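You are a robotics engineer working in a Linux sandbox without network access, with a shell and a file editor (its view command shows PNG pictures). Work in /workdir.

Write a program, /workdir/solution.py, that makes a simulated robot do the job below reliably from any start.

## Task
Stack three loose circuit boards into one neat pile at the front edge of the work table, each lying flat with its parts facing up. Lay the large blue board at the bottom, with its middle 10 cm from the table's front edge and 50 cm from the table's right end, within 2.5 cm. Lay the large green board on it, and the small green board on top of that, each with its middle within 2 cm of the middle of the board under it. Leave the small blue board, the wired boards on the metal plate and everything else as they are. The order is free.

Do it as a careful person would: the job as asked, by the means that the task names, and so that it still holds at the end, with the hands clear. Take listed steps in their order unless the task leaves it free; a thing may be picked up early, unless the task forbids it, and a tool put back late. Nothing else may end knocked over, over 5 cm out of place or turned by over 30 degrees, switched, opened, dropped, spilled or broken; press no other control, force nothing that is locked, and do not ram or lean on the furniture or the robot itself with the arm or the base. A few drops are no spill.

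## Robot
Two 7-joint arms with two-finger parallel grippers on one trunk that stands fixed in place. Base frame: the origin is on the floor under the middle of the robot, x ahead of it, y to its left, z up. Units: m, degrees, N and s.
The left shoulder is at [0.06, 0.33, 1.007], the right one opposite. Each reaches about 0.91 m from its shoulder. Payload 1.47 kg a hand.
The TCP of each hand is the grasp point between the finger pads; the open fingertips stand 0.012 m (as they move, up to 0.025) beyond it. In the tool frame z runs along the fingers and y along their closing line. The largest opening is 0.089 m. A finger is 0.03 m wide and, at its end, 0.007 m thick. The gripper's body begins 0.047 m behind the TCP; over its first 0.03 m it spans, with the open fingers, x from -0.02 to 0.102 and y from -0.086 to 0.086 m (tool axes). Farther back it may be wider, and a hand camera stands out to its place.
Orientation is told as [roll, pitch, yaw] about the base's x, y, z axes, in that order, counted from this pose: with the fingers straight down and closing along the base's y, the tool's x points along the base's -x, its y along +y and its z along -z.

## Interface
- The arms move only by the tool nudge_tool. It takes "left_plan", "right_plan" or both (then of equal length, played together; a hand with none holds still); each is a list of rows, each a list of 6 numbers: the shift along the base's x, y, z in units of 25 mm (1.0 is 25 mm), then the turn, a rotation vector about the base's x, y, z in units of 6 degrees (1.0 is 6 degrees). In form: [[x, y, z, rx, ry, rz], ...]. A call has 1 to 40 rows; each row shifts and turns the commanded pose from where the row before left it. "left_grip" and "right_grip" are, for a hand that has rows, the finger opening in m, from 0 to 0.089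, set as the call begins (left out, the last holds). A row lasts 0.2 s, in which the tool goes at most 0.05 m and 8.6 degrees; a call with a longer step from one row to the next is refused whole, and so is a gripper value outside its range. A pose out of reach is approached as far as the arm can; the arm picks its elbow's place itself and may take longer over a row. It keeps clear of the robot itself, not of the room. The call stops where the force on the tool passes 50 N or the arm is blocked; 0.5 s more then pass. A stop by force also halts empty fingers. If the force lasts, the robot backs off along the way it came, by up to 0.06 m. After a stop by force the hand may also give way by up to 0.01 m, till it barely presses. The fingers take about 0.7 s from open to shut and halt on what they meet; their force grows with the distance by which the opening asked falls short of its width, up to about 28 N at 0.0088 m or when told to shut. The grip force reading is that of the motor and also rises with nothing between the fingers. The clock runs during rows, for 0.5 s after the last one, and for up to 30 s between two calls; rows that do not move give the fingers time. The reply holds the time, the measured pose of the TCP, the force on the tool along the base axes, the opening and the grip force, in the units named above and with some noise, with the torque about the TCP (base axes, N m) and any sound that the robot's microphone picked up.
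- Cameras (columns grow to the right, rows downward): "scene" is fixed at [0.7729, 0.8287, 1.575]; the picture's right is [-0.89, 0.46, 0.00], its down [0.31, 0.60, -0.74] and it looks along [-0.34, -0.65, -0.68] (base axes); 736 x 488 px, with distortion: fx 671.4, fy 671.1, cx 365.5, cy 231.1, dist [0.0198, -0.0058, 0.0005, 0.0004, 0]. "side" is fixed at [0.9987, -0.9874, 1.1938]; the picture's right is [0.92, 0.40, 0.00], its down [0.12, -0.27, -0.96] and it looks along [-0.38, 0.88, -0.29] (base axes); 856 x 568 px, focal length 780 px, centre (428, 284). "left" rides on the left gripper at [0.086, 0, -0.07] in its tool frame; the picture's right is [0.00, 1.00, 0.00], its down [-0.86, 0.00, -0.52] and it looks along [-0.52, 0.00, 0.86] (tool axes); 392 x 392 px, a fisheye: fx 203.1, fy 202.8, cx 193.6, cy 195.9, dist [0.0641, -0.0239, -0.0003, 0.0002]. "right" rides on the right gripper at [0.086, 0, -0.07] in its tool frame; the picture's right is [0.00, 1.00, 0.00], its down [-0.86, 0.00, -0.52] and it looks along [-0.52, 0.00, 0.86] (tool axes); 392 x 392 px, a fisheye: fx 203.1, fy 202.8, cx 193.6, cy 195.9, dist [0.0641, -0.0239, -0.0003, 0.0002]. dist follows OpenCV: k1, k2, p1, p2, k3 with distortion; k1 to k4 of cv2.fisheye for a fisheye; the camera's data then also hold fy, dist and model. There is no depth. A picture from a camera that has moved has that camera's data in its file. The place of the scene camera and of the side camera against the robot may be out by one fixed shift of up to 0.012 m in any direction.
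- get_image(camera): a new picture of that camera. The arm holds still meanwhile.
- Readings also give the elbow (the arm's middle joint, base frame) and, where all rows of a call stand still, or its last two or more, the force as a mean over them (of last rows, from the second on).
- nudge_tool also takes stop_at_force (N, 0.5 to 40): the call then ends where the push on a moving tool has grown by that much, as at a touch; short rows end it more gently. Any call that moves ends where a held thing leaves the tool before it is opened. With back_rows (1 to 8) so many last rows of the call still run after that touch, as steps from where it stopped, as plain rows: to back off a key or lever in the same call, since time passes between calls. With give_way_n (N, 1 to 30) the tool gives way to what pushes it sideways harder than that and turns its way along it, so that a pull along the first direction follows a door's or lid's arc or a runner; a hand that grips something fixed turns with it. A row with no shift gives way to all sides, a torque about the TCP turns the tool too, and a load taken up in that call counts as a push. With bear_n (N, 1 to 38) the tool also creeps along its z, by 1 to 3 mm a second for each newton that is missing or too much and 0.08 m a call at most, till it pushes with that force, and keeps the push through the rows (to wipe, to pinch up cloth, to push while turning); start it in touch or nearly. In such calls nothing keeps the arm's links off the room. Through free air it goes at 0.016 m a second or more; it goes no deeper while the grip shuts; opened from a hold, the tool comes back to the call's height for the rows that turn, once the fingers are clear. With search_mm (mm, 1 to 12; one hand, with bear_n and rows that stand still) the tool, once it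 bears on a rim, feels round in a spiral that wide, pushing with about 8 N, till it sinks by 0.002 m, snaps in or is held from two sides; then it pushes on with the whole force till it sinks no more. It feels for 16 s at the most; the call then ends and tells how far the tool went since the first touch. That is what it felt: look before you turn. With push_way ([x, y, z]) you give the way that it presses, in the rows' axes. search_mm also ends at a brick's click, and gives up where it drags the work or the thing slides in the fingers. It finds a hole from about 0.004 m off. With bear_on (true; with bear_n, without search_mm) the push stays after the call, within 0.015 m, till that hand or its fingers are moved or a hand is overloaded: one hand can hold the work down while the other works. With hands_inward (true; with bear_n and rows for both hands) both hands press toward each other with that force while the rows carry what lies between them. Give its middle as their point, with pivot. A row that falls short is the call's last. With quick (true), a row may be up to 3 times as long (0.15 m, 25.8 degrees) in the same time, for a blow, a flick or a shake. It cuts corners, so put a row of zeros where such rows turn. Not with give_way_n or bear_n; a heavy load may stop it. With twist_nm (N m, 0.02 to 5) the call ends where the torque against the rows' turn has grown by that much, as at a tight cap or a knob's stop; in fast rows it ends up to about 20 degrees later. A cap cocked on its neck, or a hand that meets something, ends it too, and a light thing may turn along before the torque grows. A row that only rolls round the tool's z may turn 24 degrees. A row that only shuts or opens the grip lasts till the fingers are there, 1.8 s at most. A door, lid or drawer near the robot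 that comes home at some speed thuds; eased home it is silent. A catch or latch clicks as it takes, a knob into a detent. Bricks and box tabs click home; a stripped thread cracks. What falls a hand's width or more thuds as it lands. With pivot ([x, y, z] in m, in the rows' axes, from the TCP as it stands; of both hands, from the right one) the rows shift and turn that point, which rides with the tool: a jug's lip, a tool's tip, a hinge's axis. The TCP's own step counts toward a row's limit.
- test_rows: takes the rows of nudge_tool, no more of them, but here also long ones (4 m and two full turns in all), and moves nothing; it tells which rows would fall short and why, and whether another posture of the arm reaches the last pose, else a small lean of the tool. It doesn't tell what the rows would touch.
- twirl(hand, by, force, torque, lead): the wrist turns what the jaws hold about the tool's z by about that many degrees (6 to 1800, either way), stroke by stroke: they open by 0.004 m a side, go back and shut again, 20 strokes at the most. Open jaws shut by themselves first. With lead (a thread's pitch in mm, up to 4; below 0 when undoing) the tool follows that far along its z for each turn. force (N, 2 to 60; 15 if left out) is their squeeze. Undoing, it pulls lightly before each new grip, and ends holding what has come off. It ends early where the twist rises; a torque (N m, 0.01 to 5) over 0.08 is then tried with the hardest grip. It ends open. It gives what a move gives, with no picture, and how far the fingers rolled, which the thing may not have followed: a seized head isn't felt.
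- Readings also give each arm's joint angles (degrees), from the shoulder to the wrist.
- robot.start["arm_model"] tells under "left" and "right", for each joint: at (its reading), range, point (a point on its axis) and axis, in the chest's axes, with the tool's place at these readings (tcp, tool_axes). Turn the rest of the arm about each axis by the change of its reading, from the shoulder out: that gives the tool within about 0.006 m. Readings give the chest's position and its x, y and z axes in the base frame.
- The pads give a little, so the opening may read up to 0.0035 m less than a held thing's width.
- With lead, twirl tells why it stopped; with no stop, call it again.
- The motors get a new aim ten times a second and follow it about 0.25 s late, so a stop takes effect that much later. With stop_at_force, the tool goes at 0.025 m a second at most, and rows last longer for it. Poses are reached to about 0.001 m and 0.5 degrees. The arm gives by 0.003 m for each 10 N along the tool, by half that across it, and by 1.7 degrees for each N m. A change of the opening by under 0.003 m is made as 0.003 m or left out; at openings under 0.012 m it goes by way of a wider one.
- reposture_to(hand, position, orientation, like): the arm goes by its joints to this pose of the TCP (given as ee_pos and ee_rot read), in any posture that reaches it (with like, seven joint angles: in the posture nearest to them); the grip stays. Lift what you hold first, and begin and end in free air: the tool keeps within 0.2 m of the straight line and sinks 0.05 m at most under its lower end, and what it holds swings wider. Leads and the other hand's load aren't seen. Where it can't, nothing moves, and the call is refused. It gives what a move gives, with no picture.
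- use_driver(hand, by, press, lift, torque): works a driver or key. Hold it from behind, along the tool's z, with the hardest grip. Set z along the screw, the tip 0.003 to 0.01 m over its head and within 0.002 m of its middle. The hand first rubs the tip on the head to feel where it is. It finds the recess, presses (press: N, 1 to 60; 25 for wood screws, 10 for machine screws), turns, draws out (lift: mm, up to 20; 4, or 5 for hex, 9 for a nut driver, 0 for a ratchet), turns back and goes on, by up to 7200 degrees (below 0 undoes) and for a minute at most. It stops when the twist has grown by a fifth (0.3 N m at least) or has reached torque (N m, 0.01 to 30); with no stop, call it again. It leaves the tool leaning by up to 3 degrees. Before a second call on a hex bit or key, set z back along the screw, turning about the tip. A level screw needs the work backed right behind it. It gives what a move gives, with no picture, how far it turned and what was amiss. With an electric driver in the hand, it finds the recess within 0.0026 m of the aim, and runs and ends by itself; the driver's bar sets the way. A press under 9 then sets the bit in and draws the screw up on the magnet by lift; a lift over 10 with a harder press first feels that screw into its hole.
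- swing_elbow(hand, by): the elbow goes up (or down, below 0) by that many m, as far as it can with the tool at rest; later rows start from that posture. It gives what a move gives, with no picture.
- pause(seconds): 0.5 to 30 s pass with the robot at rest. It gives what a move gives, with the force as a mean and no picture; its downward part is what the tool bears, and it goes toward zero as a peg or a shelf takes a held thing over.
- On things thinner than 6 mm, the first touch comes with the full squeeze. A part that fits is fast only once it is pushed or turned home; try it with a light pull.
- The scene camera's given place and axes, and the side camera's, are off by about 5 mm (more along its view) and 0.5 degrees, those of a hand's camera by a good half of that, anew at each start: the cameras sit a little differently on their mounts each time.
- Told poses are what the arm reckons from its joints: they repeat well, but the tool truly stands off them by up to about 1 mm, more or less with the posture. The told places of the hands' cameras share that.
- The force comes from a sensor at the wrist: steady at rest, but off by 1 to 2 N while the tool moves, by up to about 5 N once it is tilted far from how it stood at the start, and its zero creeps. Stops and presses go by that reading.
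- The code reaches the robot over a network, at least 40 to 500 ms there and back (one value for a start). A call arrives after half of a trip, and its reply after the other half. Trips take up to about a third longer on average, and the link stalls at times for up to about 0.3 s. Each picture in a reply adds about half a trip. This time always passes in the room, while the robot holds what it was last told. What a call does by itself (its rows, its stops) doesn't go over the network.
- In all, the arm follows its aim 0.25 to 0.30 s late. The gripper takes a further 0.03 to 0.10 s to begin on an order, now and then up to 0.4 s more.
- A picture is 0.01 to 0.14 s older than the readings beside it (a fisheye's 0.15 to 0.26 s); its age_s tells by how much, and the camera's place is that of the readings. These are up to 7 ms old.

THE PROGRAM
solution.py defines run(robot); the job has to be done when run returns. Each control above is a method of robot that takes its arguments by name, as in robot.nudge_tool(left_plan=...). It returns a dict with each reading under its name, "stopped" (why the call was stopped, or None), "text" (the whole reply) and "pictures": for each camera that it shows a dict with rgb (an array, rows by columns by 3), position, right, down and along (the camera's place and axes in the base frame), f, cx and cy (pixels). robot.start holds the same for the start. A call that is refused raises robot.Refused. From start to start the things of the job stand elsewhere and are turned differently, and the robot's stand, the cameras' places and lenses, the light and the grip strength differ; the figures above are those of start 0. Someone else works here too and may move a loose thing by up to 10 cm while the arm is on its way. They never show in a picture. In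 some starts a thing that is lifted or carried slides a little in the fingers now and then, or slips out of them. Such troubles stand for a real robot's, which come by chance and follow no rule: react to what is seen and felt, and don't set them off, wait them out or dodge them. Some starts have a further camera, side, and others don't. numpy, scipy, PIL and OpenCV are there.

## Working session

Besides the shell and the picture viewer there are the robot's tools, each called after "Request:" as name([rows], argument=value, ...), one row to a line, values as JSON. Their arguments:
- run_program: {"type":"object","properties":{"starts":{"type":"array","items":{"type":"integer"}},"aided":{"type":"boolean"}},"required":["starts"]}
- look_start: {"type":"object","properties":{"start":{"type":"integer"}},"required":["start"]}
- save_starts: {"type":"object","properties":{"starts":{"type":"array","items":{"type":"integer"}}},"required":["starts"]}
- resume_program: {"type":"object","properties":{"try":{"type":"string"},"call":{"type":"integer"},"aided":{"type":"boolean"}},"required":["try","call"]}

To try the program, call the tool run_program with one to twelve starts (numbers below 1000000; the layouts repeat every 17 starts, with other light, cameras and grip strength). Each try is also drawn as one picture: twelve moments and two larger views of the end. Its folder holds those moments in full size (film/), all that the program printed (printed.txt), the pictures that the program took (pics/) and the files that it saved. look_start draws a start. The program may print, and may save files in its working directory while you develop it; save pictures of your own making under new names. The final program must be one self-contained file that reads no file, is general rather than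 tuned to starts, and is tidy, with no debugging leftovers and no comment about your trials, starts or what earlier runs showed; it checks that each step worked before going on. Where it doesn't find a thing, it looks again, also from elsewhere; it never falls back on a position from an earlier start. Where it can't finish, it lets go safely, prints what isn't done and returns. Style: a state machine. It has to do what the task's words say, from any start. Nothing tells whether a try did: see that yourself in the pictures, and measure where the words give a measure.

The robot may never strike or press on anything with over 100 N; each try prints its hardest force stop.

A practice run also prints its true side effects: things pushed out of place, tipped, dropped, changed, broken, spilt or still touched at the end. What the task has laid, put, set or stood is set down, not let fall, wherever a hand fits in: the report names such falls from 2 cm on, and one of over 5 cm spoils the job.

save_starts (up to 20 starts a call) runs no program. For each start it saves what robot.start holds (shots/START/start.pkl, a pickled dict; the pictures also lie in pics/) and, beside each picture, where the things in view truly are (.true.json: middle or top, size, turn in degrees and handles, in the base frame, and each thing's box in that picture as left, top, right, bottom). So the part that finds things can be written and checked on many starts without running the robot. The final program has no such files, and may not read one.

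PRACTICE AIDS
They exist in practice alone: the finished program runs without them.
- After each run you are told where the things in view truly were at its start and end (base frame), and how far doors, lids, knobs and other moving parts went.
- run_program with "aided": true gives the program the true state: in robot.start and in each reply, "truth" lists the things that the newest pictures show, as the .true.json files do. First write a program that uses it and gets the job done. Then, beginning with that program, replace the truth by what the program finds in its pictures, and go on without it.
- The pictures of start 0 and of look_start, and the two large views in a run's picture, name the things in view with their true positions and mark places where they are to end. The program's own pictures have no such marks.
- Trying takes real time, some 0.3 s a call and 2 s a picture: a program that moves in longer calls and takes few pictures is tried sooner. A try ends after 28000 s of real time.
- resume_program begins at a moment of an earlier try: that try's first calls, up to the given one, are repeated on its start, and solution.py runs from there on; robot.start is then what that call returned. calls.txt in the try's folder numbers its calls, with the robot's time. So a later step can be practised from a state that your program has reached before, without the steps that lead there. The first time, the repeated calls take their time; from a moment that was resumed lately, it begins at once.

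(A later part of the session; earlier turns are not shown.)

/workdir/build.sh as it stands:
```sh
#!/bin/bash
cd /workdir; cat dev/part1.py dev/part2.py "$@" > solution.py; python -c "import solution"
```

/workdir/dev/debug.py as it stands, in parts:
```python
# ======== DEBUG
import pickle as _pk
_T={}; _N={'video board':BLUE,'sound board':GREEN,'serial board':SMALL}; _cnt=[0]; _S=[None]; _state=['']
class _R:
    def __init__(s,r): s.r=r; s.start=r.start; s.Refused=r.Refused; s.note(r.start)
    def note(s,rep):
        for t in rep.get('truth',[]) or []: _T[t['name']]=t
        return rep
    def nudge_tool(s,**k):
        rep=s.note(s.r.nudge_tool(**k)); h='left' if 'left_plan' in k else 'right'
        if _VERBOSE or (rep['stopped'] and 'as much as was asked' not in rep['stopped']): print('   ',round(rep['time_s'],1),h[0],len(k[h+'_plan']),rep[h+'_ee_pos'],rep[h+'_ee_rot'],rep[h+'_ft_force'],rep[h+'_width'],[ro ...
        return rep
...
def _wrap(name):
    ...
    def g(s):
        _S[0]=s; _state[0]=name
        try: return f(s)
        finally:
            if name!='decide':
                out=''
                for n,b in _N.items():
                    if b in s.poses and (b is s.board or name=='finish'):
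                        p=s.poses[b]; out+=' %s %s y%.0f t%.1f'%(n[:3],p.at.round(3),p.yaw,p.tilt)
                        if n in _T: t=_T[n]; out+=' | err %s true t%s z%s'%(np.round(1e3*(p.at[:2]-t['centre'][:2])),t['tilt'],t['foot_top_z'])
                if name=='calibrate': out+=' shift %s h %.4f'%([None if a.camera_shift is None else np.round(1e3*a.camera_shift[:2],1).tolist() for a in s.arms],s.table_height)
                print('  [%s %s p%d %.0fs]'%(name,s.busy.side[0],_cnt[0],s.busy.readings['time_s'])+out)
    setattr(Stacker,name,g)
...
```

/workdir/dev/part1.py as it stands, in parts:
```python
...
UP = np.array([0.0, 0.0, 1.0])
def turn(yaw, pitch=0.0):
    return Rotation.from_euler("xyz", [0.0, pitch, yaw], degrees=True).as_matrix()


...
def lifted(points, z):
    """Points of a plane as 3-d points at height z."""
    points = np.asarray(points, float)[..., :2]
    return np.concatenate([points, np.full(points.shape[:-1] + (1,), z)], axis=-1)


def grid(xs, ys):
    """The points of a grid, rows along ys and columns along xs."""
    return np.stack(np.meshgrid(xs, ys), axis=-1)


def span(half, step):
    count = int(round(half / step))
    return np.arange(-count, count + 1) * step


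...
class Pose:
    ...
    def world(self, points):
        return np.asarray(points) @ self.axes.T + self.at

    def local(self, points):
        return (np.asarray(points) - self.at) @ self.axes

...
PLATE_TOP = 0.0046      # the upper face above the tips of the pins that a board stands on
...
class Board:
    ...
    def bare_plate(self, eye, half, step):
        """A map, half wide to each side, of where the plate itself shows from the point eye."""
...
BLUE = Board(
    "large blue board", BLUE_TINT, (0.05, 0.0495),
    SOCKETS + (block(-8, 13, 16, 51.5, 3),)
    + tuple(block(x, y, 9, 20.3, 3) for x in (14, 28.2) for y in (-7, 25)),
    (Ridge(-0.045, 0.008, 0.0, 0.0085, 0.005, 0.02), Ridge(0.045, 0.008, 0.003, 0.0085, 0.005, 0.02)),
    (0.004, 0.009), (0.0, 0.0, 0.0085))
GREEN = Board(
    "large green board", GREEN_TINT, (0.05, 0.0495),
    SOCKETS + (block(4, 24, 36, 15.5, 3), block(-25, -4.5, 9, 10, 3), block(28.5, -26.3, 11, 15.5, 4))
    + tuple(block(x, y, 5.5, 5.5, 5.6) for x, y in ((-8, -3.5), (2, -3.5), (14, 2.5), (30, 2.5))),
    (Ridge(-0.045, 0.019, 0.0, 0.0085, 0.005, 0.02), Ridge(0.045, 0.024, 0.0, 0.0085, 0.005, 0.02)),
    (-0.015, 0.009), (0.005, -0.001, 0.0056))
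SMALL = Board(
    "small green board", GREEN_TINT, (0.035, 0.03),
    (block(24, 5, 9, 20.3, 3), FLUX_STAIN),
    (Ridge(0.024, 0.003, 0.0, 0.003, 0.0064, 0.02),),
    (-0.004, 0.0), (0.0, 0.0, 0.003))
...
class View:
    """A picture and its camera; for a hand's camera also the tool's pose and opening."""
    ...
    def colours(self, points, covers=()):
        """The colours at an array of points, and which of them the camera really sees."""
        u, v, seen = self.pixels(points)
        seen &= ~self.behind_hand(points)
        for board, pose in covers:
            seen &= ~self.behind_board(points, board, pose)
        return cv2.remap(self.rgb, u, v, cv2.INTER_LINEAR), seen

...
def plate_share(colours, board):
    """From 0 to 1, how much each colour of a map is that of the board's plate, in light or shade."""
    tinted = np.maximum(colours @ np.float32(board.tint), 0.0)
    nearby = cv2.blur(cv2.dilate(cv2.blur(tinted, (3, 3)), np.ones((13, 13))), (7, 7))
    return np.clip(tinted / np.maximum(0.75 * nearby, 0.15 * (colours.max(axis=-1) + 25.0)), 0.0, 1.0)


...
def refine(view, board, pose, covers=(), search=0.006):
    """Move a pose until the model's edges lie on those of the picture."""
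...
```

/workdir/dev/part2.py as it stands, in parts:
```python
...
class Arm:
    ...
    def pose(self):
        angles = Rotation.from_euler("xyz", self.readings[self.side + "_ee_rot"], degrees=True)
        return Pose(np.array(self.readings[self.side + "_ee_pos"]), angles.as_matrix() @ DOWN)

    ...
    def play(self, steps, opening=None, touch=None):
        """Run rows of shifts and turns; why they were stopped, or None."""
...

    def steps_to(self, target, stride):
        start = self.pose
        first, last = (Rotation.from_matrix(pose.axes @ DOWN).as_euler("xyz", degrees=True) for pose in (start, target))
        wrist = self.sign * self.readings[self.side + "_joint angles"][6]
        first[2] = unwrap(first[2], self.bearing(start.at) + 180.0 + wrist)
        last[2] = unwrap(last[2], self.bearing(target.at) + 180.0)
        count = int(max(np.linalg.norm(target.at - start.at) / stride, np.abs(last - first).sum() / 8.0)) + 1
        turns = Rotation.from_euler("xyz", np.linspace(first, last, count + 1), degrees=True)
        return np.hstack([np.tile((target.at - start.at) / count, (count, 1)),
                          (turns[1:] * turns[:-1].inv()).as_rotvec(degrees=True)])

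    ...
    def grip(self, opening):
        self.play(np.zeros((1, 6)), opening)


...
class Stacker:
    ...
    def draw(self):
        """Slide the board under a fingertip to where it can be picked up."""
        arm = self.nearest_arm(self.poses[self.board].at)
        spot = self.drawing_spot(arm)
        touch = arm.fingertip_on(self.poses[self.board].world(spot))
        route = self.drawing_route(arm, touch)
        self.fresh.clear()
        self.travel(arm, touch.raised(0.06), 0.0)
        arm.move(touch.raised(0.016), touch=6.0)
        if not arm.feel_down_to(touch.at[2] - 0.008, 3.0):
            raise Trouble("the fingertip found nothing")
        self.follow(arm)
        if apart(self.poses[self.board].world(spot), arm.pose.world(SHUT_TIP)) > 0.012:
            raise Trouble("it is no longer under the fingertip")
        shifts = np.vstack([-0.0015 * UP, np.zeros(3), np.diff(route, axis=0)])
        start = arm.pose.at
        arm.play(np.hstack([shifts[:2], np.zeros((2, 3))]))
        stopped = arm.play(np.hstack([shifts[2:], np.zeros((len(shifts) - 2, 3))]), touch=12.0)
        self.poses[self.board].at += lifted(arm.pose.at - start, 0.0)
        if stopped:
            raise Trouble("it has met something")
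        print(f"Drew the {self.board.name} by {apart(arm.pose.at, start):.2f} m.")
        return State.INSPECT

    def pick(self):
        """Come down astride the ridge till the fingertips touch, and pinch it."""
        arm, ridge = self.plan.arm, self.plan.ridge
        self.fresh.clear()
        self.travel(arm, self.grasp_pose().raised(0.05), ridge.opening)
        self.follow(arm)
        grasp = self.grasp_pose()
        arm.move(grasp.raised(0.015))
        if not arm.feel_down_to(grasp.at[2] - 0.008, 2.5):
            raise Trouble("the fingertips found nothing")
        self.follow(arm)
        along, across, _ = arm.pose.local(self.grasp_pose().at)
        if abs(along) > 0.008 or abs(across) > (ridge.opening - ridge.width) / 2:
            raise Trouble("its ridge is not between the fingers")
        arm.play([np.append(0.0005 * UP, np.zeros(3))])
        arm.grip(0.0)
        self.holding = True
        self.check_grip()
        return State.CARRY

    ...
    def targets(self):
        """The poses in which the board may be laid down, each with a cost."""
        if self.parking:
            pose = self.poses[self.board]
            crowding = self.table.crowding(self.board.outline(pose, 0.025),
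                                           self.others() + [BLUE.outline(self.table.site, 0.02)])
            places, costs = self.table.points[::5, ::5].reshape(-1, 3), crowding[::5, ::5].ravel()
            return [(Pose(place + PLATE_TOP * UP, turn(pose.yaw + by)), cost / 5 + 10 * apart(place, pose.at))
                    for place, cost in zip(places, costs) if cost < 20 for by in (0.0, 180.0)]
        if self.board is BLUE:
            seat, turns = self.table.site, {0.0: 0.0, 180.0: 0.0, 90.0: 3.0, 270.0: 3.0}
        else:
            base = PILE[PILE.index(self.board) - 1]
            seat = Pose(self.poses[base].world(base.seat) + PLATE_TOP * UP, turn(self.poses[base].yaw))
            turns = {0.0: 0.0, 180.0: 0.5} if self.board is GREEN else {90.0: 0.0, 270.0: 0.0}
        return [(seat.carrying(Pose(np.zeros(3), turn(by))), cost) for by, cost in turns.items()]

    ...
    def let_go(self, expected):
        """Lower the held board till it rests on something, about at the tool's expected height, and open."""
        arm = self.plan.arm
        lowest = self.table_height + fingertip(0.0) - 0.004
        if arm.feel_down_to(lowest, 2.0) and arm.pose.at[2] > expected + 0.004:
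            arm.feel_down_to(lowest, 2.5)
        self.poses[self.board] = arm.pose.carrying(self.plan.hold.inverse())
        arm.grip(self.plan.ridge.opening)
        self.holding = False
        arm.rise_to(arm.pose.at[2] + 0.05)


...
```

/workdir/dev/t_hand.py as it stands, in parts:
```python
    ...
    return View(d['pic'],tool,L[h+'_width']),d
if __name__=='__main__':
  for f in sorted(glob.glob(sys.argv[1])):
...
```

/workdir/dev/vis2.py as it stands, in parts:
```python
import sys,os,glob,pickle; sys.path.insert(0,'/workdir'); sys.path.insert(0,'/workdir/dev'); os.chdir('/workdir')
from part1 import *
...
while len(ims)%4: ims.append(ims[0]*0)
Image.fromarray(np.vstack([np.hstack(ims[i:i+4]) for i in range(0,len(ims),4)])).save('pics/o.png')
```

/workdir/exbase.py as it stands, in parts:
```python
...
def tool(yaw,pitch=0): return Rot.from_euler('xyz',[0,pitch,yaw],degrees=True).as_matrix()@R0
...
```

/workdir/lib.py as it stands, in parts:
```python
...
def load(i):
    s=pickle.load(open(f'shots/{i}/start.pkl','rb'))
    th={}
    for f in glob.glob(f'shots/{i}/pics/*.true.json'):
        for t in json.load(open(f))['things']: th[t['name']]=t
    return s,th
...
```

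View /workdir/runs/006_start0/film.png

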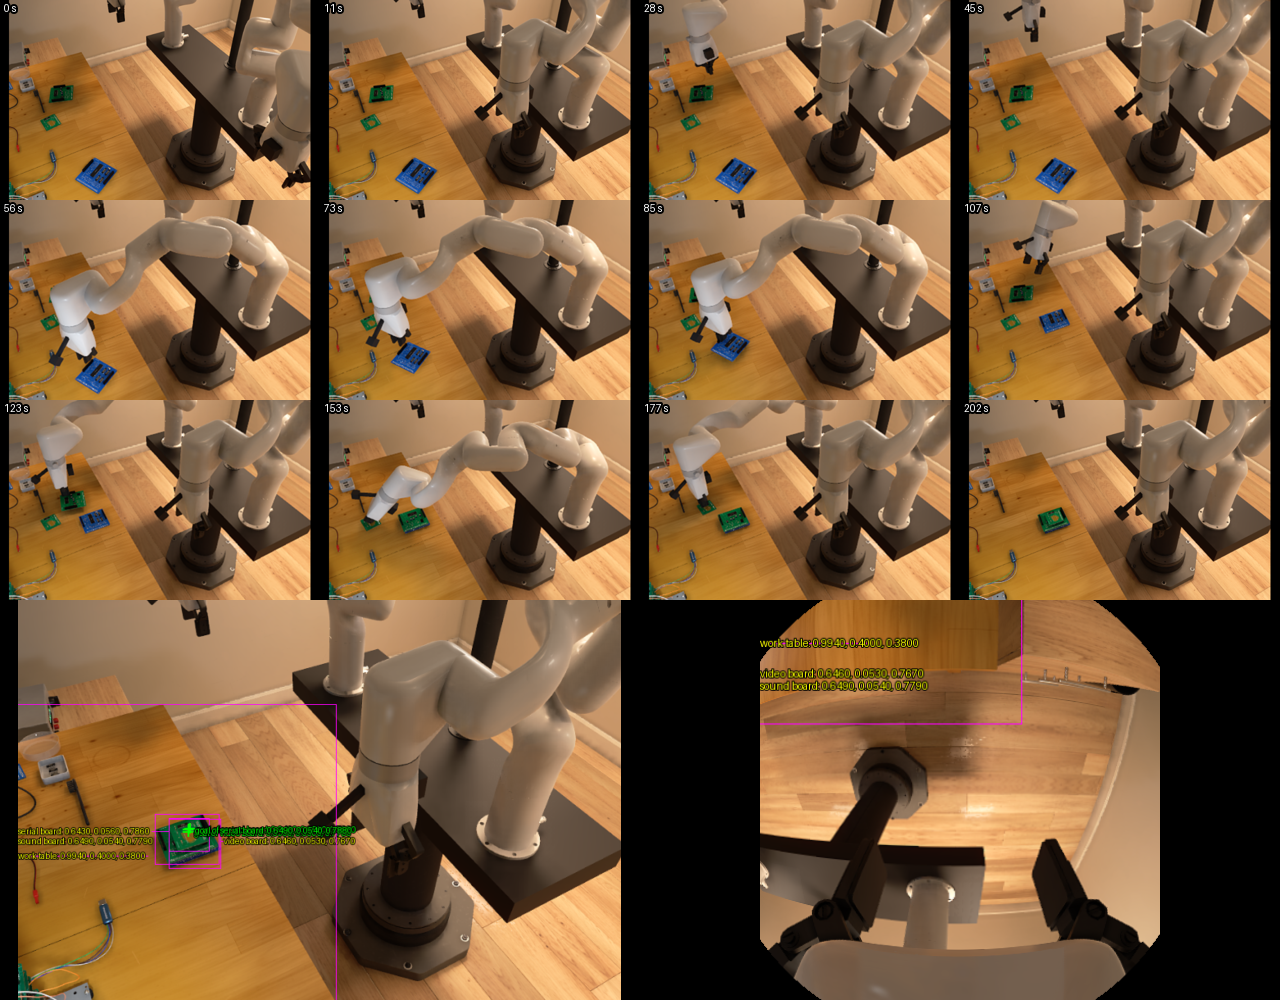

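```bash
cd /workdir; head -14 runs/006_start0/printed.txt; head -32 runs/006_start14/printed.txt
```

```text
  [survey l p0 6s] vid [0.728 0.292 0.757] y121 t0.4 | err [12.  2.] true t0 z[0.76, 0.773]
  [calibrate l p2 21s] vid [0.716 0.29  0.762] y121 t0.3 | err [-0. -0.] true t0 z[0.76, 0.773] shift [[-3.4, 3.3], None] h 0.7573
  [calibrate r p4 34s] sou [ 0.721 -0.167  0.763] y-107 t1.1 | err [-1.  1.] true t0 z[0.76, 0.773] shift [[-3.4, 3.3], [0.6, -0.8]] h 0.7581
The pile's place is at [0.648 0.052].
  [measure_table r p7 48s] sou [ 0.721 -0.167  0.763] y-107 t1.1 | err [-1.  1.] true t0 z[0.76, 0.773]
  [inspect l p8 53s] vid [0.716 0.29  0.762] y121 t0.4 | err [-0. -0.] true t0 z[0.76, 0.773]
  [pick l p10 62s] vid [0.716 0.29  0.762] y121 t0.7 | err [ 6. 77.] true t0 z[0.76, 0.773]
PICK, large blue board: it is no longer where it was
  [recover l p10 65s] vid [0.716 0.29  0.762] y121 t0.7 | err [ 6. 77.] true t0 z[0.76, 0.773]
  [inspect l p11 68s] vid [0.71  0.214 0.762] y125 t0.5 | err [0. 1.] true t0 z[0.76, 0.773]
  [inspect l p12 70s] vid [0.71  0.213 0.763] y125 t0.5 | err [0. 0.] true t0 z[0.76, 0.773]
  [pick l p14 81s] vid [0.709 0.213 0.762] y125 t0.4 | err [-2. -0.] true t0 z[0.76, 0.773]
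  [carry l p17 88s] vid [0.648 0.052 0.784] y180 t0.5 | err [-1. -1.] true t0 z[0.782, 0.796]
Laid the large blue board down at [0.648 0.052].
  [survey l p0 6s] vid [0.741 0.214 0.755] y88 t0.3 | err [-21.  -7.] true t0 z[0.76, 0.773]
  [calibrate l p2 23s] vid [0.762 0.221 0.764] y87 t0.3 | err [-0.  0.] true t0 z[0.76, 0.773] shift [[0.9, 0.1], None] h 0.7596
  [calibrate r p4 36s] sou [ 0.769 -0.267  0.765] y-93 t0.3 | err [1. 1.] true t0 z[0.76, 0.773] shift [[0.9, 0.1], [-0.2, 0.9]] h 0.7606
The pile's place is at [0.7 0. ].
  [measure_table r p7 49s] sou [ 0.769 -0.267  0.765] y-93 t0.3 | err [1. 1.] true t0 z[0.76, 0.773]
  [inspect l p8 55s] vid [0.76  0.221 0.764] y87 t0.4 | err [-2.  0.] true t0 z[0.76, 0.773]
  [pick l p9 57s] vid [0.76  0.221 0.764] y87 t0.4 | err [ 24. -43.] true t0 z[0.76, 0.773]
PICK, large blue board: it is no longer where it was
  [recover l p9 59s] vid [0.76  0.221 0.764] y87 t0.4 | err [ 24. -43.] true t0 z[0.76, 0.773]
  [inspect l p10 61s] vid [0.735 0.264 0.764] y79 t0.6 | err [-1.  0.] true t0 z[0.76, 0.773]
  [pick l p12 73s] vid [0.736 0.264 0.765] y79 t0.3 | err [-1. -0.] true t0 z[0.76, 0.773]
  [carry l p15 80s] vid [0.699 0.    0.787] y0 t1.1 | err [-1.  0.] true t0 z[0.781, 0.796]
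Laid the large blue board down at [ 0.7 -0. ].
  [set_down l p15 89s] vid [ 0.7   -0.     0.765] y-0 t0.1 | err [-1.  1.] true t0 z[0.76, 0.773]
  [inspect l p16 92s] vid [0.699 0.    0.764] y-0 t0.8 | err [-2.  1.] true t0 z[0.76, 0.773]
  [inspect r p17 99s] sou [ 0.769 -0.267  0.765] y-93 t0.2 | err [1. 1.] true t0 z[0.76, 0.773]
Drew the large green board by 0.03 m.
  [draw r p18 112s] sou [ 0.738 -0.271  0.766] y-93 t0.5 | err [-2.  1.] true t0 z[0.76, 0.773]
  [inspect r p19 115s] sou [ 0.741 -0.271  0.764] y-93 t0.1 | err [1. 1.] true t0 z[0.76, 0.773]
  [pick r p21 126s] sou [ 0.742 -0.271  0.766] y-93 t0.2 | err [2. 1.] true t0 z[0.76, 0.773]
    130.3 r 11 [0.7389, -0.1097, 0.8096] [-0.1, 0.2, -173.3] [0.2, 0.1, 0.0] 0.0 [19, 64, -3, 43, 3, 72, 10] stopped in row 9 (right hand): the held thing left the tool; the commanded pose is now the measured one
  [carry r p22 130s] sou [ 0.724 -0.157  0.786] y-83 t0.1 | err [-5. 42.] true t0 z[0.76, 0.773]
CARRY, large green board: it is not in the fingers
  [recover r p22 132s] sou [ 0.724 -0.157  0.786] y-83 t0.1 | err [-5. 42.] true t0 z[0.76, 0.773]
  [inspect r p23 134s] sou [ 0.73  -0.197  0.765] y-86 t0.4 | err [1. 2.] true t0 z[0.76, 0.773]
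  [pick r p25 146s] sou [ 0.731 -0.197  0.766] y-86 t0.2 | err [2. 2.] true t0 z[0.76, 0.773]
  [carry r p28 153s] sou [0.699 0.    0.787] y-1 t1.2 | err [1. 2.] true t0 z[0.78, 0.794]
Laid the large green board down at [ 0.7 -0. ].
  [set_down r p28 160s] sou [ 0.7   -0.     0.778] y-0 t0.1 | err [-3.  2.] true t0 z[0.772, 0.786]
  [inspect r p29 163s] sou [ 0.703 -0.     0.779] y-0 t0.6 | err [-0.  2.] true t0 z[0.772, 0.786]
  [inspect r p30 165s] ser [ 0.854 -0.001  0.764] y89 t0.8 | err [1. 2.] true t0 z[0.76, 0.767]
  [draw r p30 165s] ser [ 0.854 -0.001  0.764] y89 t0.8 | err [1. 2.] true t0 z[0.76, 0.767]
```

```bash
cd /workdir; python - <<'EOF'
s=open('dev/part2.py').read()
s=s.replace('''            turns = {0.0: 0.0, 180.0: 0.5} if self.board is GREEN else {90.0: 0.0, 270.0: 0.0}
''','''            turns = {0.0: 0.0, 180.0: 0.5} if self.board is GREEN else {0.0: 0.3, 90.0: 0.0, 180.0: 0.3, 270.0: 0.0}
''')
s=s.replace("arm.play([np.append(0.0005 * UP, np.zeros(3))])","arm.slide([0.17 * (ridge.top - ridge.floor) * UP])")
s=s.replace('''    def steps_to(self''','''    def slide(self, shifts, touch=None):
        return self.play(np.hstack([shifts, np.zeros((len(shifts), 3))]), touch=touch)

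    def steps_to(self''')
s=s.replace('''        shifts = np.vstack([-0.0015 * UP, np.zeros(3), np.diff(route, axis=0)])
        start = arm.pose.at
        arm.play(np.hstack([shifts[:2], np.zeros((2, 3))]))
        stopped = arm.play(np.hstack([shifts[2:], np.zeros((len(shifts) - 2, 3))]), touch=12.0)
''','''        start = arm.pose.at
        arm.slide([-0.0015 * UP])
        stopped = arm.slide(np.diff(route, axis=0), touch=12.0)
''')
s=s.replace("arm.grip(self.plan.ridge.opening)","arm.grip(self.plan.ridge.width + 0.009)")
open('dev/part2.py','w').write(s)
d=open('dev/debug.py').read()
d=d.replace("import pickle as _pk\n","import pickle as _pk\ndef _log(*a):\n    with open('log.txt','a') as f: _print(*a,file=f)\n_print=print\ndef print(*a):\n    _log(*a)\n    if not str(a[0]).startswith(('Laid','Drew','The pile\\'s')): _print(*a)\n")
d=d.replace("): print('   ',","): _log('   ',").replace("print('  [%s","_log('  [%s")
d=d.replace("if _VERBOSE or (rep['stopped'] and 'as much as was asked' not in rep['stopped'])","if True")
open('dev/debug.py','w').write(d)
EOF
./build.sh dev/debug.py
```

```text
(no output)
```

Request:
run_program(starts=[14,1,2,3,4,5,6,7], aided=true)

```text
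start 14: the program ran to its end; ended at 298 s after 171 calls; force stops 0; side effects: none; picture: runs/007_start14/film.png
truly, at the start (base frame, m): video board middle [0.762, 0.221, 0.767], turned 87.0 degrees; work table middle [1.044, 0.35, 0.38], turned -90.0 degrees; sound board middle [0.768, -0.268, 0.767], turned -93.0 degrees; serial board middle [0.853, -0.003, 0.764], turned 89.0 degrees
truly, at the end (base frame, m): video board middle [0.702, -0.001, 0.767], turned 0.0 degrees; work table middle [1.044, 0.35, 0.38], turned -90.0 degrees; sound board middle [0.701, -0.001, 0.779], turned 1.0 degrees; serial board middle [0.703, -0.002, 0.786], turned 90.0 degrees
PICK, large blue board: it is no longer where it was
CARRY, large blue board: it is not in the fingers
CARRY, large green board: it is not in the fingers
CARRY, large green board: it is not in the fingers
CARRY, small green board: it is not in the fingers
CARRY, small green board: it is not in the fingers
The three boards are stacked.

start 1: the program ran to its end; ended at 231 s after 117 calls; force stops 0; side effects: none; picture: runs/007_start1/film.png
truly, at the start (base frame, m): video board middle [0.756, 0.256, 0.767], turned -87.0 degrees; work table middle [1.044, 0.35, 0.38], turned -90.0 degrees; sound board middle [0.718, -0.24, 0.767], turned 96.0 degrees; serial board middle [0.85, -0.07, 0.764], turned -80.0 degrees
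truly, at the end (base frame, m): video board middle [0.701, 0.001, 0.767], turned 0.0 degrees; work table middle [1.044, 0.35, 0.38], turned -90.0 degrees; sound board middle [0.7, -0.001, 0.779], turned 0.0 degrees; serial board middle [0.707, 0.001, 0.786], turned -178.0 degrees
CARRY, large blue board: it is not in the fingers
CARRY, large green board: it is not in the fingers
The three boards are stacked.

start 2: the program ran to its end; ended at 168 s after 93 calls; force stops 0; side effects: none; picture: runs/007_start2/film.png
truly, at the start (base frame, m): video board middle [0.734, 0.193, 0.767], turned -150.0 degrees; work table middle [1.044, 0.3, 0.38], turned -90.0 degrees; sound board middle [0.78, -0.267, 0.767], turned -17.0 degrees; serial board middle [0.865, -0.059, 0.764], turned 78.0 degrees
truly, at the end (base frame, m): video board middle [0.7, -0.051, 0.767], turned 180.0 degrees; work table middle [1.044, 0.3, 0.38], turned -90.0 degrees; sound board middle [0.702, -0.051, 0.779], turned 1.0 degrees; serial board middle [0.708, -0.052, 0.786], turned -179.0 degrees
truly, parts that move: voltage dial turns from 0 (shut) to 270 (open) degrees: 0 at the start, 0 to 0 on the way, 0 at the end
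The three boards are stacked.

start 3: the program ran to its end; ended at 165 s after 103 calls; force stops 0; side effects: none; picture: runs/007_start3/film.png
truly, at the start (base frame, m): video board middle [0.677, 0.135, 0.767], turned 72.0 degrees; work table middle [0.944, 0.3, 0.38], turned -90.0 degrees; sound board middle [0.688, -0.308, 0.767], turned 93.0 degrees; serial board middle [0.788, -0.127, 0.764], turned 158.0 degrees; debug probe middle [0.778, 0.046, 0.764], turned -90.0 degrees; orange jumper wire middle [0.859, 0.2, 0.849]; cream debug wire middle [0.836, 0.131, 0.782]; green debug wire middle [0.84, 0.128, 0.785]; blue debug wire middle [0.839, 0.13, 0.78]; purple debug wire middle [0.842, 0.127, 0.778]; long white jumper wire middle [0.877, 0.231, 0.864]; pink jumper wire middle [0.879, 0.227, 0.859]; small logic chip middle [0.904, 0.192, 0.886], turned -90.0 degrees; flux brush middle [0.768, -0.26, 0.766], turned -90.0 degrees; dead logic chip middle [0.795, -0.37, 0.768], turned -95.0 degrees; scrap tray middle [0.795, -0.39, 0.77], turned -90.0 degrees
truly, at the end (base frame, m): video board middle [0.597, -0.056, 0.767], turned -1.0 degrees; work table middle [0.944, 0.3, 0.38], turned -90.0 degrees; sound board middle [0.6, -0.054, 0.779], turned -1.0 degrees; serial board middle [0.608, -0.056, 0.786], turned 179.0 degrees; flux brush middle [0.768, -0.26, 0.766], turned -90.0 degrees; dead logic chip middle [0.795, -0.37, 0.768], turned -95.0 degrees; scrap tray middle [0.795, -0.39, 0.77], turned -90.0 degrees; dead logic chip middle [0.797, -0.39, 0.768], turned -89.0 degrees; dead logic chip middle [0.799, -0.41, 0.768], turned -83.0 degrees; glass dish middle [0.81, -0.49, 0.772], turned -90.0 degrees
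PICK, large blue board: it is no longer where it was
The three boards are stacked.

start 4: the program ran to its end; ended at 178 s after 100 calls; force stops 0; side effects: none; picture: runs/007_start4/film.png
truly, at the start (base frame, m): video board middle [0.668, 0.185, 0.767], turned -113.0 degrees; work table middle [0.944, 0.3, 0.38], turned -90.0 degrees; sound board middle [0.659, -0.303, 0.767], turned 7.0 degrees; serial board middle [0.75, -0.101, 0.764], turned 72.0 degrees; flux brush middle [0.768, -0.26, 0.766], turned -90.0 degrees; scrap tray middle [0.795, -0.39, 0.77], turned -90.0 degrees; dead logic chip middle [0.797, -0.39, 0.768], turned -89.0 degrees; dead logic chip middle [0.799, -0.41, 0.768], turned -83.0 degrees; glass dish middle [0.81, -0.49, 0.772], turned -90.0 degrees
truly, at the end (base frame, m): video board middle [0.599, -0.052, 0.767], turned -180.0 degrees; work table middle [0.944, 0.3, 0.38], turned -90.0 degrees; sound board middle [0.6, -0.051, 0.779], turned 1.0 degrees; serial board middle [0.605, -0.053, 0.786], turned 90.0 degrees; flux brush middle [0.768, -0.26, 0.766], turned -90.0 degrees; scrap tray middle [0.795, -0.39, 0.77], turned -90.0 degrees; dead logic chip middle [0.797, -0.39, 0.768], turned -89.0 degrees; dead logic chip middle [0.799, -0.41, 0.768], turned -83.0 degrees; glass dish middle [0.81, -0.49, 0.772], turned -90.0 degrees
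PICK, large blue board: it is no longer where it was
The three boards are stacked.

start 5: the program ran to its end; ended at 230 s after 118 calls; force stops 0; side effects: none; picture: runs/007_start5/film.png
truly, at the start (base frame, m): video board middle [0.715, 0.148, 0.767], turned -60.0 degrees; work table middle [0.994, 0.3, 0.38], turned -90.0 degrees; sound board middle [0.673, -0.326, 0.767], turned -58.0 degrees; serial board middle [0.811, -0.11, 0.764], turned -109.0 degrees; flux brush middle [0.818, -0.26, 0.766], turned -90.0 degrees; dead logic chip middle [0.847, -0.39, 0.768], turned -89.0 degrees; scrap tray middle [0.845, -0.39, 0.77], turned -90.0 degrees; dead logic chip middle [0.849, -0.41, 0.768], turned -83.0 degrees; glass dish middle [0.86, -0.49, 0.772], turned -90.0 degrees; adapter board middle [0.93, -0.43, 0.765], turned -82.0 degrees; lamp shade middle [0.864, 0.682, 1.209], turned to 0.0 degrees (shut 0.0, open 40.0)
truly, at the end (base frame, m): video board middle [0.648, -0.05, 0.767], turned 1.0 degrees; work table middle [0.994, 0.3, 0.38], turned -90.0 degrees; sound board middle [0.647, -0.052, 0.779], turned 0.0 degrees; serial board middle [0.649, -0.054, 0.786], turned -90.0 degrees
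truly, parts that move: lamp shade turns from 0 (shut) to 40 (open) degrees: 0 at the start, 0 to 0 on the way, 0 at the end
CARRY, large blue board: it is not in the fingers
CARRY, large blue board: it is not in the fingers
The three boards are stacked.

start 6: the program ran to its end; ended at 181 s after 93 calls; force stops 0; side effects: none; picture: runs/007_start6/film.png
truly, at the start (base frame, m): video board middle [0.748, 0.203, 0.767], turned 163.0 degrees; work table middle [0.994, 0.35, 0.38], turned -90.0 degrees; sound board middle [0.726, -0.301, 0.767], turned 51.0 degrees; serial board middle [0.806, -0.062, 0.764], turned -129.0 degrees; flux brush middle [0.818, -0.21, 0.766], turned -90.0 degrees; dead logic chip middle [0.845, -0.32, 0.768], turned -95.0 degrees; scrap tray middle [0.845, -0.34, 0.77], turned -90.0 degrees; dead logic chip middle [0.847, -0.34, 0.768], turned -89.0 degrees; dead logic chip middle [0.849, -0.36, 0.768], turned -83.0 degrees; glass dish middle [0.86, -0.44, 0.772], turned -90.0 degrees
truly, at the end (base frame, m): video board middle [0.649, -0.001, 0.767], turned -180.0 degrees; work table middle [0.994, 0.35, 0.38], turned -90.0 degrees; sound board middle [0.648, -0.001, 0.779], turned -180.0 degrees; serial board middle [0.644, 0.0, 0.786], turned -90.0 degrees
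The three boards are stacked.

start 7: the program ran to its end; ended at 169 s after 101 calls; force stops 0; side effects: none; picture: runs/007_start7/film.png
truly, at the start (base frame, m): video board middle [0.636, 0.182, 0.767], turned 44.0 degrees; work table middle [0.944, 0.3, 0.38], turned -90.0 degrees; sound board middle [0.649, -0.293, 0.767], turned -48.0 degrees; serial board middle [0.751, -0.04, 0.764], turned 35.0 degrees; flux brush middle [0.768, -0.26, 0.766], turned -90.0 degrees; dead logic chip middle [0.795, -0.37, 0.768], turned -95.0 degrees; dead logic chip middle [0.797, -0.39, 0.768], turned -89.0 degrees; scrap tray middle [0.795, -0.39, 0.77], turned -90.0 degrees; dead logic chip middle [0.799, -0.41, 0.768], turned -83.0 degrees; glass dish middle [0.81, -0.49, 0.772], turned -90.0 degrees; adapter board middle [0.88, -0.43, 0.765], turned -82.0 degrees; iron cord middle [0.949, -0.289, 0.768]; red power plug middle [0.88, -0.045, 0.764], turned -90.0 degrees; debug probe middle [0.778, 0.046, 0.764], turned -90.0 degrees; soldering iron middle [1.0, -0.35, 0.803], turned -90.0 degrees; two-core power lead middle [0.942, -0.094, 0.763]
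truly, at the end (base frame, m): video board middle [0.6, -0.055, 0.767], turned 0.0 degrees; work table middle [0.944, 0.3, 0.38], turned -90.0 degrees; sound board middle [0.603, -0.056, 0.779], turned 1.0 degrees; serial board middle [0.611, -0.058, 0.786], turned 90.0 degrees; flux brush middle [0.768, -0.26, 0.766], turned -90.0 degrees; dead logic chip middle [0.795, -0.37, 0.768], turned -95.0 degrees; scrap tray middle [0.795, -0.39, 0.77], turned -90.0 degrees; dead logic chip middle [0.797, -0.39, 0.768], turned -89.0 degrees; dead logic chip middle [0.799, -0.41, 0.768], turned -83.0 degrees; glass dish middle [0.81, -0.49, 0.772], turned -90.0 degrees
PICK, large blue board: it is no longer where it was
The three boards are stacked.
```

```bash
cd /workdir; grep -B6 -A2 "left the tool" runs/007_start14/log.txt | cut -c1-170 | head -70; grep -h "^The pile's" runs/007*/log.txt; grep -h "\[finish" runs/007*/log.txt | sed 's/\[0\.[0-9 .-]*\] y/y/g' | cut -c1-230
```

```text
    72.0 l 24 [0.7443, 0.259, 0.7869] [-0.1, -0.2, 156.9] [-0.2, -0.4, 1.2] 0.0195 [10, 57, -6, 61, 6, 63, -20] stopped in row 21 (left hand): the force on the tool chang
    73.4 l 1 [0.7441, 0.259, 0.788] [-0.1, -0.2, 156.9] [-0.2, 0.1, 0.4] 0.0195 [10, 57, -6, 61, 6, 63, -20] 
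    74.7 l 1 [0.7442, 0.259, 0.7881] [-0.1, -0.2, 156.9] [0.0, 0.3, 0.6] 0.0051 [10, 57, -6, 61, 6, 63, -20] 
  [pick l p13 75s] vid [0.769 0.297 0.764] y67 t0.5 | err [-1.  0.] true t0 z[0.76, 0.773]
    76.0 l 3 [0.744, 0.259, 0.8101] [0.0, -0.2, 156.9] [-0.4, -0.3, -0.1] 0.0051 [10, 55, -6, 60, 6, 65, -20] 
    79.5 l 12 [0.6986, 0.1052, 0.8096] [-0.3, 0.0, 143.9] [0.0, -0.2, -0.8] 0.0051 [21, 52, -3, 66, 2, 62, -18] 
    81.3 l 9 [0.6781, 0.0589, 0.8101] [-0.3, 0.0, 118.2] [0.2, -0.3, -0.2] 0.0 [22, 51, 2, 68, -2, 61, -37] stopped in row 4 (left hand): the held thing left the tool; th
  [carry l p15 81s] vid [0.721 0.073 0.787] y28 t0.0 | err [ -9. -44.] true t0 z[0.76, 0.773]
CARRY, large blue board: it is not in the fingers
--
    140.8 r 2 [0.7612, -0.2239, 0.8059] [0.0, -0.3, 177.1] [-0.1, 0.4, 1.2] 0.0195 [11, 63, -5, 46, 5, 71, 10] 
    145.5 r 24 [0.7609, -0.2245, 0.7895] [0.0, -0.3, 177.1] [-0.1, 0.3, 0.8] 0.0195 [11, 64, -5, 47, 5, 69, 10] stopped in row 20 (right hand): the force on the tool chan
    146.8 r 1 [0.7607, -0.2244, 0.7905] [0.0, -0.3, 177.1] [0.0, 0.3, -0.2] 0.0195 [11, 64, -5, 47, 5, 70, 10] 
    148.0 r 1 [0.7607, -0.2244, 0.7906] [0.0, -0.4, 177.1] [0.0, 0.3, -0.2] 0.0051 [11, 64, -5, 47, 5, 70, 10] 
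  [pick r p26 148s] sou [ 0.74  -0.267  0.766] y-93 t0.2 | err [2. 2.] true t0 z[0.76, 0.773]
    149.4 r 3 [0.7605, -0.2246, 0.8102] [0.0, -0.3, 177.1] [0.0, 0.4, -0.7] 0.0051 [11, 63, -5, 46, 5, 72, 10] 
    152.4 r 11 [0.7325, -0.0916, 0.8107] [0.0, -0.1, -171.7] [-0.2, 0.3, 0.0] 0.0 [20, 65, -3, 42, 2, 73, 10] stopped in row 11 (right hand): the held thing left the tool
  [carry r p27 152s] sou [ 0.72  -0.138  0.787] y-82 t0.2 | err [-4. 31.] true t0 z[0.76, 0.773]
CARRY, large green board: it is not in the fingers
--
    165.3 r 24 [0.7404, -0.1221, 0.7893] [-0.1, 0.0, -174.2] [-0.2, 0.2, 0.5] 0.0198 [18, 65, -3, 46, 3, 70, 10] stopped in row 20 (right hand): the force on the tool cha
    166.6 r 1 [0.7405, -0.1221, 0.7906] [-0.1, 0.0, -174.2] [0.1, 0.4, -0.2] 0.0198 [18, 65, -3, 46, 3, 70, 10] 
    168.0 r 1 [0.7404, -0.1221, 0.7906] [-0.1, 0.0, -174.7] [0.0, 0.2, -0.2] 0.0051 [18, 65, -3, 46, 3, 70, 11] 
  [pick r p30 168s] sou [ 0.725 -0.168  0.766] y-84 t0.3 | err [1. 1.] true t0 z[0.76, 0.773]
    169.3 r 3 [0.7405, -0.1219, 0.8107] [-0.1, 0.0, -174.7] [0.0, 0.2, -0.7] 0.0051 [18, 64, -3, 44, 3, 72, 11] 
    171.2 r 4 [0.733, -0.0906, 0.811] [-0.2, -0.1, -171.5] [0.0, 0.2, -0.6] 0.0051 [20, 65, -2, 42, 2, 73, 10] 
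    174.0 r 12 [0.6699, -0.001, 0.8106] [0.1, -0.1, -105.8] [0.0, 0.5, -0.5] 0.0 [24, 56, 9, 58, -8, 66, -42] stopped in row 9 (right hand): the held thing left the tool;
  [carry r p32 174s] sou [ 0.708 -0.032  0.786] y-16 t0.3 | err [-5. 50.] true t3 z[0.759, 0.78]
CARRY, large green board: it is not in the fingers
--
    238.0 l 7 [0.7439, 0.1492, 0.8373] [0.0, -0.1, 178.9] [0.0, -0.2, 0.1] 0.0198 [20, 61, -11, 45, 10, 74, 10] 
    239.6 l 2 [0.7448, 0.148, 0.8037] [0.0, 0.0, 178.9] [0.2, 0.2, 0.4] 0.0198 [20, 63, -11, 48, 10, 70, 10] 
    244.3 l 24 [0.7451, 0.1481, 0.787] [0.0, 0.0, 178.9] [0.2, -0.5, 0.8] 0.0198 [20, 64, -11, 48, 10, 69, 10] stopped in row 20 (left hand): the force on the tool change
    245.6 l 1 [0.7452, 0.1481, 0.787] [0.0, 0.0, 178.9] [-0.1, -0.5, 0.1] 0.0198 [20, 64, -11, 48, 10, 68, 10] 
    246.7 l 1 [0.7452, 0.1481, 0.7871] [0.0, 0.0, 179.4] [0.0, -0.5, 0.2] 0.0064 [20, 64, -11, 48, 10, 68, 10] 
  [pick l p43 247s] ser [0.747 0.123 0.764] y89 t0.3 | err [-1. -1.] true t0 z[0.76, 0.767]
    248.4 l 4 [0.745, 0.1478, 0.8206] [0.0, 0.0, 179.4] [0.1, -0.6, -0.2] 0.0 [20, 62, -11, 46, 10, 72, 11] stopped in row 4 (left hand): the held thing left the tool; th
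  [carry l p43 248s] ser [0.747 0.123 0.797] y89 t0.0 | err [-1. -3.] true t0 z[0.76, 0.767]
CARRY, small green board: it is not in the fingers
--
    254.8 l 7 [0.7451, 0.1501, 0.8373] [-0.1, 0.3, 179.8] [0.3, 0.2, -0.2] 0.0195 [19, 61, -11, 46, 10, 74, 11] 
    256.4 l 2 [0.7439, 0.1492, 0.802] [0.2, 0.0, 179.7] [-0.1, -0.2, 0.6] 0.0195 [19, 62, -10, 49, 10, 70, 11] 
    261.1 l 23 [0.7447, 0.1492, 0.7869] [0.3, 0.0, 179.7] [-0.3, 0.1, 1.3] 0.0195 [19, 64, -10, 49, 10, 68, 11] stopped in row 20 (left hand): the force on the tool chang
    262.4 l 1 [0.7448, 0.1493, 0.7869] [0.2, 0.0, 179.7] [-0.3, -0.2, 0.7] 0.0195 [19, 64, -10, 49, 10, 68, 11] 
    263.6 l 1 [0.744, 0.1501, 0.7871] [0.3, 0.0, 179.7] [-0.2, -0.4, 0.6] 0.0064 [19, 63, -10, 49, 10, 68, 11] 
  [pick l p46 264s] ser [0.748 0.125 0.764] y90 t0.5 | err [-0. -1.] true t0 z[0.76, 0.767]
    265.0 l 4 [0.7442, 0.1496, 0.8206] [0.2, 0.1, 179.8] [-0.1, -0.1, -0.1] 0.0 [19, 62, -10, 47, 10, 72, 11] stopped in row 4 (left hand): the held thing left the tool; 
  [carry l p46 265s] ser [0.748 0.124 0.797] y90 t0.1 | err [-1. -4.] true t0 z[0.76, 0.767]
CARRY, small green board: it is not in the fingers
The pile's place is at [0.7 0. ].
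The pile's place is at [0.7 0. ].
The pile's place is at [ 0.7  -0.05].
The pile's place is at [ 0.598 -0.056].
The pile's place is at [ 0.598 -0.05 ].
The pile's place is at [ 0.648 -0.05 ].
The pile's place is at [ 0.648 -0.002].
The pile's place is at [ 0.6   -0.056].
  [finish r p36 231s] vid y0 t0.2 | err [-1. -1.] true t0 z[0.76, 0.773] sou [ 0.7   -0.     0.776] y0 t0.9 | err [0. 1.] true t0 z[0.772, 0.786] ser y-178 t0.4 | err [-1.  1.] true t0 z[0.782, 0.789]
  [finish l p52 298s] vid y0 t0.5 | err [-0.  1.] true t0 z[0.76, 0.773] sou [ 0.699 -0.     0.776] y1 t0.4 | err [-2.  1.] true t0 z[0.772, 0.786] ser [ 0.701 -0.001  0.791] y89 t4.0 | err [-2.  1.] true t0 z[0.782, 0.789]
  [finish r p29 168s] vid [ 0.702 -0.051  0.762] y-180 t0.5 | err [ 2. -0.] true t0 z[0.76, 0.773] sou [ 0.704 -0.051  0.77 ] y1 t0.7 | err [ 2. -0.] true t0 z[0.772, 0.786] ser [ 0.71  -0.051  0.783] y-179 t0.8 | err [2. 1.] true
  [finish r p33 165s] vid [ 0.599 -0.057  0.764] y-1 t0.4 | err [ 2. -1.] true t0 z[0.76, 0.773] sou [ 0.601 -0.055  0.775] y-1 t0.8 | err [ 1. -1.] true t0 z[0.772, 0.786] ser [ 0.608 -0.055  0.788] y179 t1.1 | err [-0.  1.] true
  [finish r p32 178s] vid [ 0.599 -0.051  0.762] y-179 t0.3 | err [-0.  1.] true t0 z[0.76, 0.773] sou [ 0.6   -0.05   0.773] y1 t1.6 | err [0. 1.] true t0 z[0.772, 0.786] ser [ 0.605 -0.052  0.785] y90 t1.1 | err [0. 1.] true t0 
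  [finish r p36 230s] vid [ 0.648 -0.051  0.762] y0 t0.7 | err [-0. -1.] true t0 z[0.76, 0.773] sou [ 0.645 -0.053  0.779] y0 t0.7 | err [-2. -1.] true t0 z[0.772, 0.786] ser [ 0.646 -0.055  0.79 ] y-90 t1.4 | err [-3. -1.] true t
  [finish r p29 180s] vid [ 0.647 -0.001  0.762] y-180 t0.2 | err [-2.  0.] true t0 z[0.76, 0.773] sou [ 0.649 -0.001  0.772] y-180 t0.7 | err [ 1. -0.] true t0 z[0.772, 0.786] ser [ 0.644 -0.     0.786] y-90 t4.1 | err [ 0. -0.] 
  [finish r p32 169s] vid [ 0.603 -0.057  0.76 ] y0 t0.3 | err [ 3. -2.] true t0 z[0.76, 0.773] sou [ 0.605 -0.058  0.773] y0 t1.1 | err [ 2. -2.] true t0 z[0.772, 0.786] ser [ 0.613 -0.059  0.784] y90 t0.8 | err [ 2. -1.] true t2
```

```bash
cd /workdir; for i in 1 5; do grep -B3 -A1 "left the tool" runs/007_start$i/log.txt | cut -c1-150; done; grep -h "calibrate r" runs/007*/log.txt | sed 's/.*err/err/'
```

```text
  [pick l p10 69s] vid [0.756 0.255 0.764] y-87 t0.5 | err [-0.  0.] true t0 z[0.76, 0.773]
    70.3 l 3 [0.762, 0.3, 0.812] [-0.1, -0.2, -177.0] [-0.3, -0.1, -0.7] 0.005 [8, 60, -11, 51, 10, 70, 2] 
    73.8 l 10 [0.7434, 0.1803, 0.81] [-0.1, 0.0, 173.4] [-0.3, -0.6, -0.5] 0.005 [17, 59, -9, 54, 8, 68, 3] 
    76.3 l 14 [0.7017, 0.1016, 0.8111] [0.0, 0.0, -141.4] [-0.2, 0.2, -0.5] 0.0 [29, 54, -16, 64, 14, 64, 52] stopped in row 7 (left hand): the held t
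  [carry l p12 76s] vid [0.723 0.061 0.787] y-52 t0.1 | err [ -4. -37.] true t0 z[0.76, 0.773]
--
    130.4 r 1 [0.7042, -0.2864, 0.7891] [0.1, 0.1, -174.2] [0.0, 0.0, 0.1] 0.0194 [7, 46, -4, 80, 3, 54, -4] 
    131.7 r 1 [0.7043, -0.2864, 0.789] [0.1, 0.1, -174.2] [0.1, 0.0, 0.1] 0.005 [7, 46, -4, 80, 3, 54, -4] 
  [pick r p21 132s] sou [ 0.719 -0.24   0.765] y96 t0.9 | err [1. 0.] true t0 z[0.76, 0.773]
    133.4 r 3 [0.7045, -0.2862, 0.8098] [0.1, 0.1, -174.2] [0.0, 0.0, 0.0] 0.0 [7, 44, -4, 80, 3, 56, -4] stopped in row 3 (right hand): the held thin
  [carry r p21 133s] sou [ 0.719 -0.24   0.786] y96 t0.0 | err [-0.  2.] true t0 z[0.76, 0.773]
    70.7 l 1 [0.6989, 0.1911, 0.7891] [0.0, 0.2, -150.6] [0.2, -0.2, 0.3] 0.0051 [31, 51, -27, 76, 24, 58, 29] 
  [pick l p10 71s] vid [0.715 0.147 0.761] y-60 t0.6 | err [-0. -2.] true t0 z[0.76, 0.773]
    72.2 l 3 [0.6985, 0.1919, 0.8164] [0.0, 0.1, -150.6] [-0.1, 0.2, -0.4] 0.0051 [31, 49, -28, 76, 23, 61, 30] 
    75.0 l 6 [0.6812, 0.1254, 0.8159] [-0.2, 0.1, -155.9] [0.0, 0.1, 0.3] 0.0 [36, 48, -26, 75, 21, 61, 31] stopped in row 6 (left hand): the held thi
  [carry l p11 75s] vid [0.693 0.082 0.789] y-66 t0.2 | err [ 3. -3.] true t0 z[0.76, 0.773]
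--
    93.5 l 1 [0.6782, 0.1285, 0.789] [0.4, 0.1, -155.1] [0.1, 0.0, 0.2] 0.0051 [35, 49, -24, 78, 22, 57, 31] 
  [pick l p14 94s] vid [0.69  0.084 0.762] y-65 t0.4 | err [-1. -1.] true t0 z[0.76, 0.773]
    94.9 l 3 [0.6783, 0.1288, 0.8157] [0.3, 0.1, -155.1] [-0.1, 0.0, -0.8] 0.0051 [35, 47, -25, 78, 21, 60, 32] 
    97.5 l 14 [0.6408, 0.0448, 0.8159] [0.4, 0.1, -123.4] [0.4, -0.6, 0.2] 0.0 [47, 48, -30, 78, 25, 60, 69] stopped in row 7 (left hand): the held th
  [carry l p15 98s] vid [0.674 0.013 0.789] y-34 t0.1 | err [ -6. -34.] true t0 z[0.76, 0.773]
err [1. 1.] true t0 z[0.76, 0.773] shift [[-1.8, 1.5], [-0.1, 0.3]] h 0.7596
err [1. 2.] true t0 z[0.76, 0.773] shift [[0.9, 0.3], [-0.4, 1.1]] h 0.7603
err [ 1. -0.] true t0 z[0.76, 0.773] shift [[0.5, -0.4], [1.7, 0.6]] h 0.7531
err [-1.  0.] true t0 z[0.76, 0.773] shift [[-1.0, -0.6], [-2.8, 0.4]] h 0.7534
err [-0.  1.] true t0 z[0.76, 0.773] shift [[1.1, 2.9], [1.0, 1.9]] h 0.7558
err [0. 0.] true t0 z[0.76, 0.773] shift [[0.6, -0.2], [-0.6, -3.2]] h 0.7622
err [ 0. -1.] true t0 z[0.76, 0.773] shift [[0.8, -1.8], [-2.8, -1.3]] h 0.7549
err [ 0. -2.] true t0 z[0.76, 0.773] shift [[2.8, 0.9], [0.5, 0.5]] h 0.7542
```

```bash
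cd /workdir; cat > dev/vis3.py <<'EOF'
import sys,os,glob,pickle; sys.path.insert(0,'/workdir'); sys.path.insert(0,'/workdir/dev'); os.chdir('/workdir')
from part1 import *
from PIL import Image
N={'video board':BLUE,'sound board':GREEN,'serial board':SMALL}; R0=np.diag([-1.,1,-1])
def view(f):
    d=pickle.load(open(f,'rb')); h=os.path.basename(f).split('_')[1]
    L=d['last']; tool=Pose(np.array(L[h+'_ee_pos']),Rotation.from_euler('xyz',L[h+'_ee_rot'],degrees=True).as_matrix()@R0)
    return View(d['pic'],tool,L[h+'_width'],0.0 if d.get('shift') is None else tool.axes@d['shift']),d
def tpose(t): return Pose(np.array([*t['centre'][:2],t['foot_top_z'][0]+PLATE_TOP]),turn(t['yaw']))
if __name__=='__main__':
  ims=[]
  for spec in sys.argv[1:]:
    d,i,n=spec.split(':'); b=N[[k for k in N if k.startswith(n)][0]]
    v,D=view(glob.glob(f'runs/{d}/p{int(i):02d}_*.pkl')[0]); pose=Pose(*D['poses'][b.name])
    f=refine(v,b,pose); pose=f.pose; print(spec,'%.2f %.2f'%(f.match,f.seen),pose.at.round(4),'%.1f %.1f'%(pose.yaw,pose.tilt))
    step,half=0.0004,0.065
    pts=grid(span(half,step),span(half,step))
    col,seen=v.colours(pose.world(lifted(pts,0)))
    sh=plate_share(col,b); pl=b.bare_plate(pose.local(v.eye),half,step)
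    a=np.clip(255*(col/255)**.7,0,255).astype(np.uint8).copy()
    t=np.clip(col@np.float32(b.tint)*4,0,255); c=np.dstack([t]*3).astype(np.uint8).copy()
    cs,_=cv2.findContours((pl>.5).astype(np.uint8),cv2.RETR_LIST,cv2.CHAIN_APPROX_NONE); cv2.drawContours(c,cs,-1,(255,255,0),1)
    cs,_=cv2.findContours((seen).astype(np.uint8),cv2.RETR_LIST,cv2.CHAIN_APPROX_NONE); cv2.drawContours(c,cs,-1,(255,0,0),1)
    ims.append(np.vstack([a[::-1],c[::-1]]))
  Image.fromarray(np.hstack(ims)).save('pics/o.png')
EOF
python dev/vis3.py 007_start14:52:se 007_start6:29:se 007_start1:36:se 007_start7:32:se 007_start5:36:se 007_start2:28:se
```

```text
007_start14:52:se 0.71 1.00 [ 0.7011 -0.0012  0.7911] 89.0 4.0
007_start6:29:se 0.75 1.00 [ 6.444e-01 -3.000e-04  7.861e-01] -90.2 4.1
007_start1:36:se 0.73 1.00 [0.7064 0.0023 0.789 ] -178.3 0.4
007_start7:32:se 0.71 1.00 [ 0.6133 -0.0586  0.7839] 89.6 0.8
007_start5:36:se 0.53 1.00 [ 0.6557 -0.0563  0.7604] -89.7 3.5
007_start2:28:se 0.74 0.64 [ 0.7093 -0.0538  0.7919] -179.0 0.4
```

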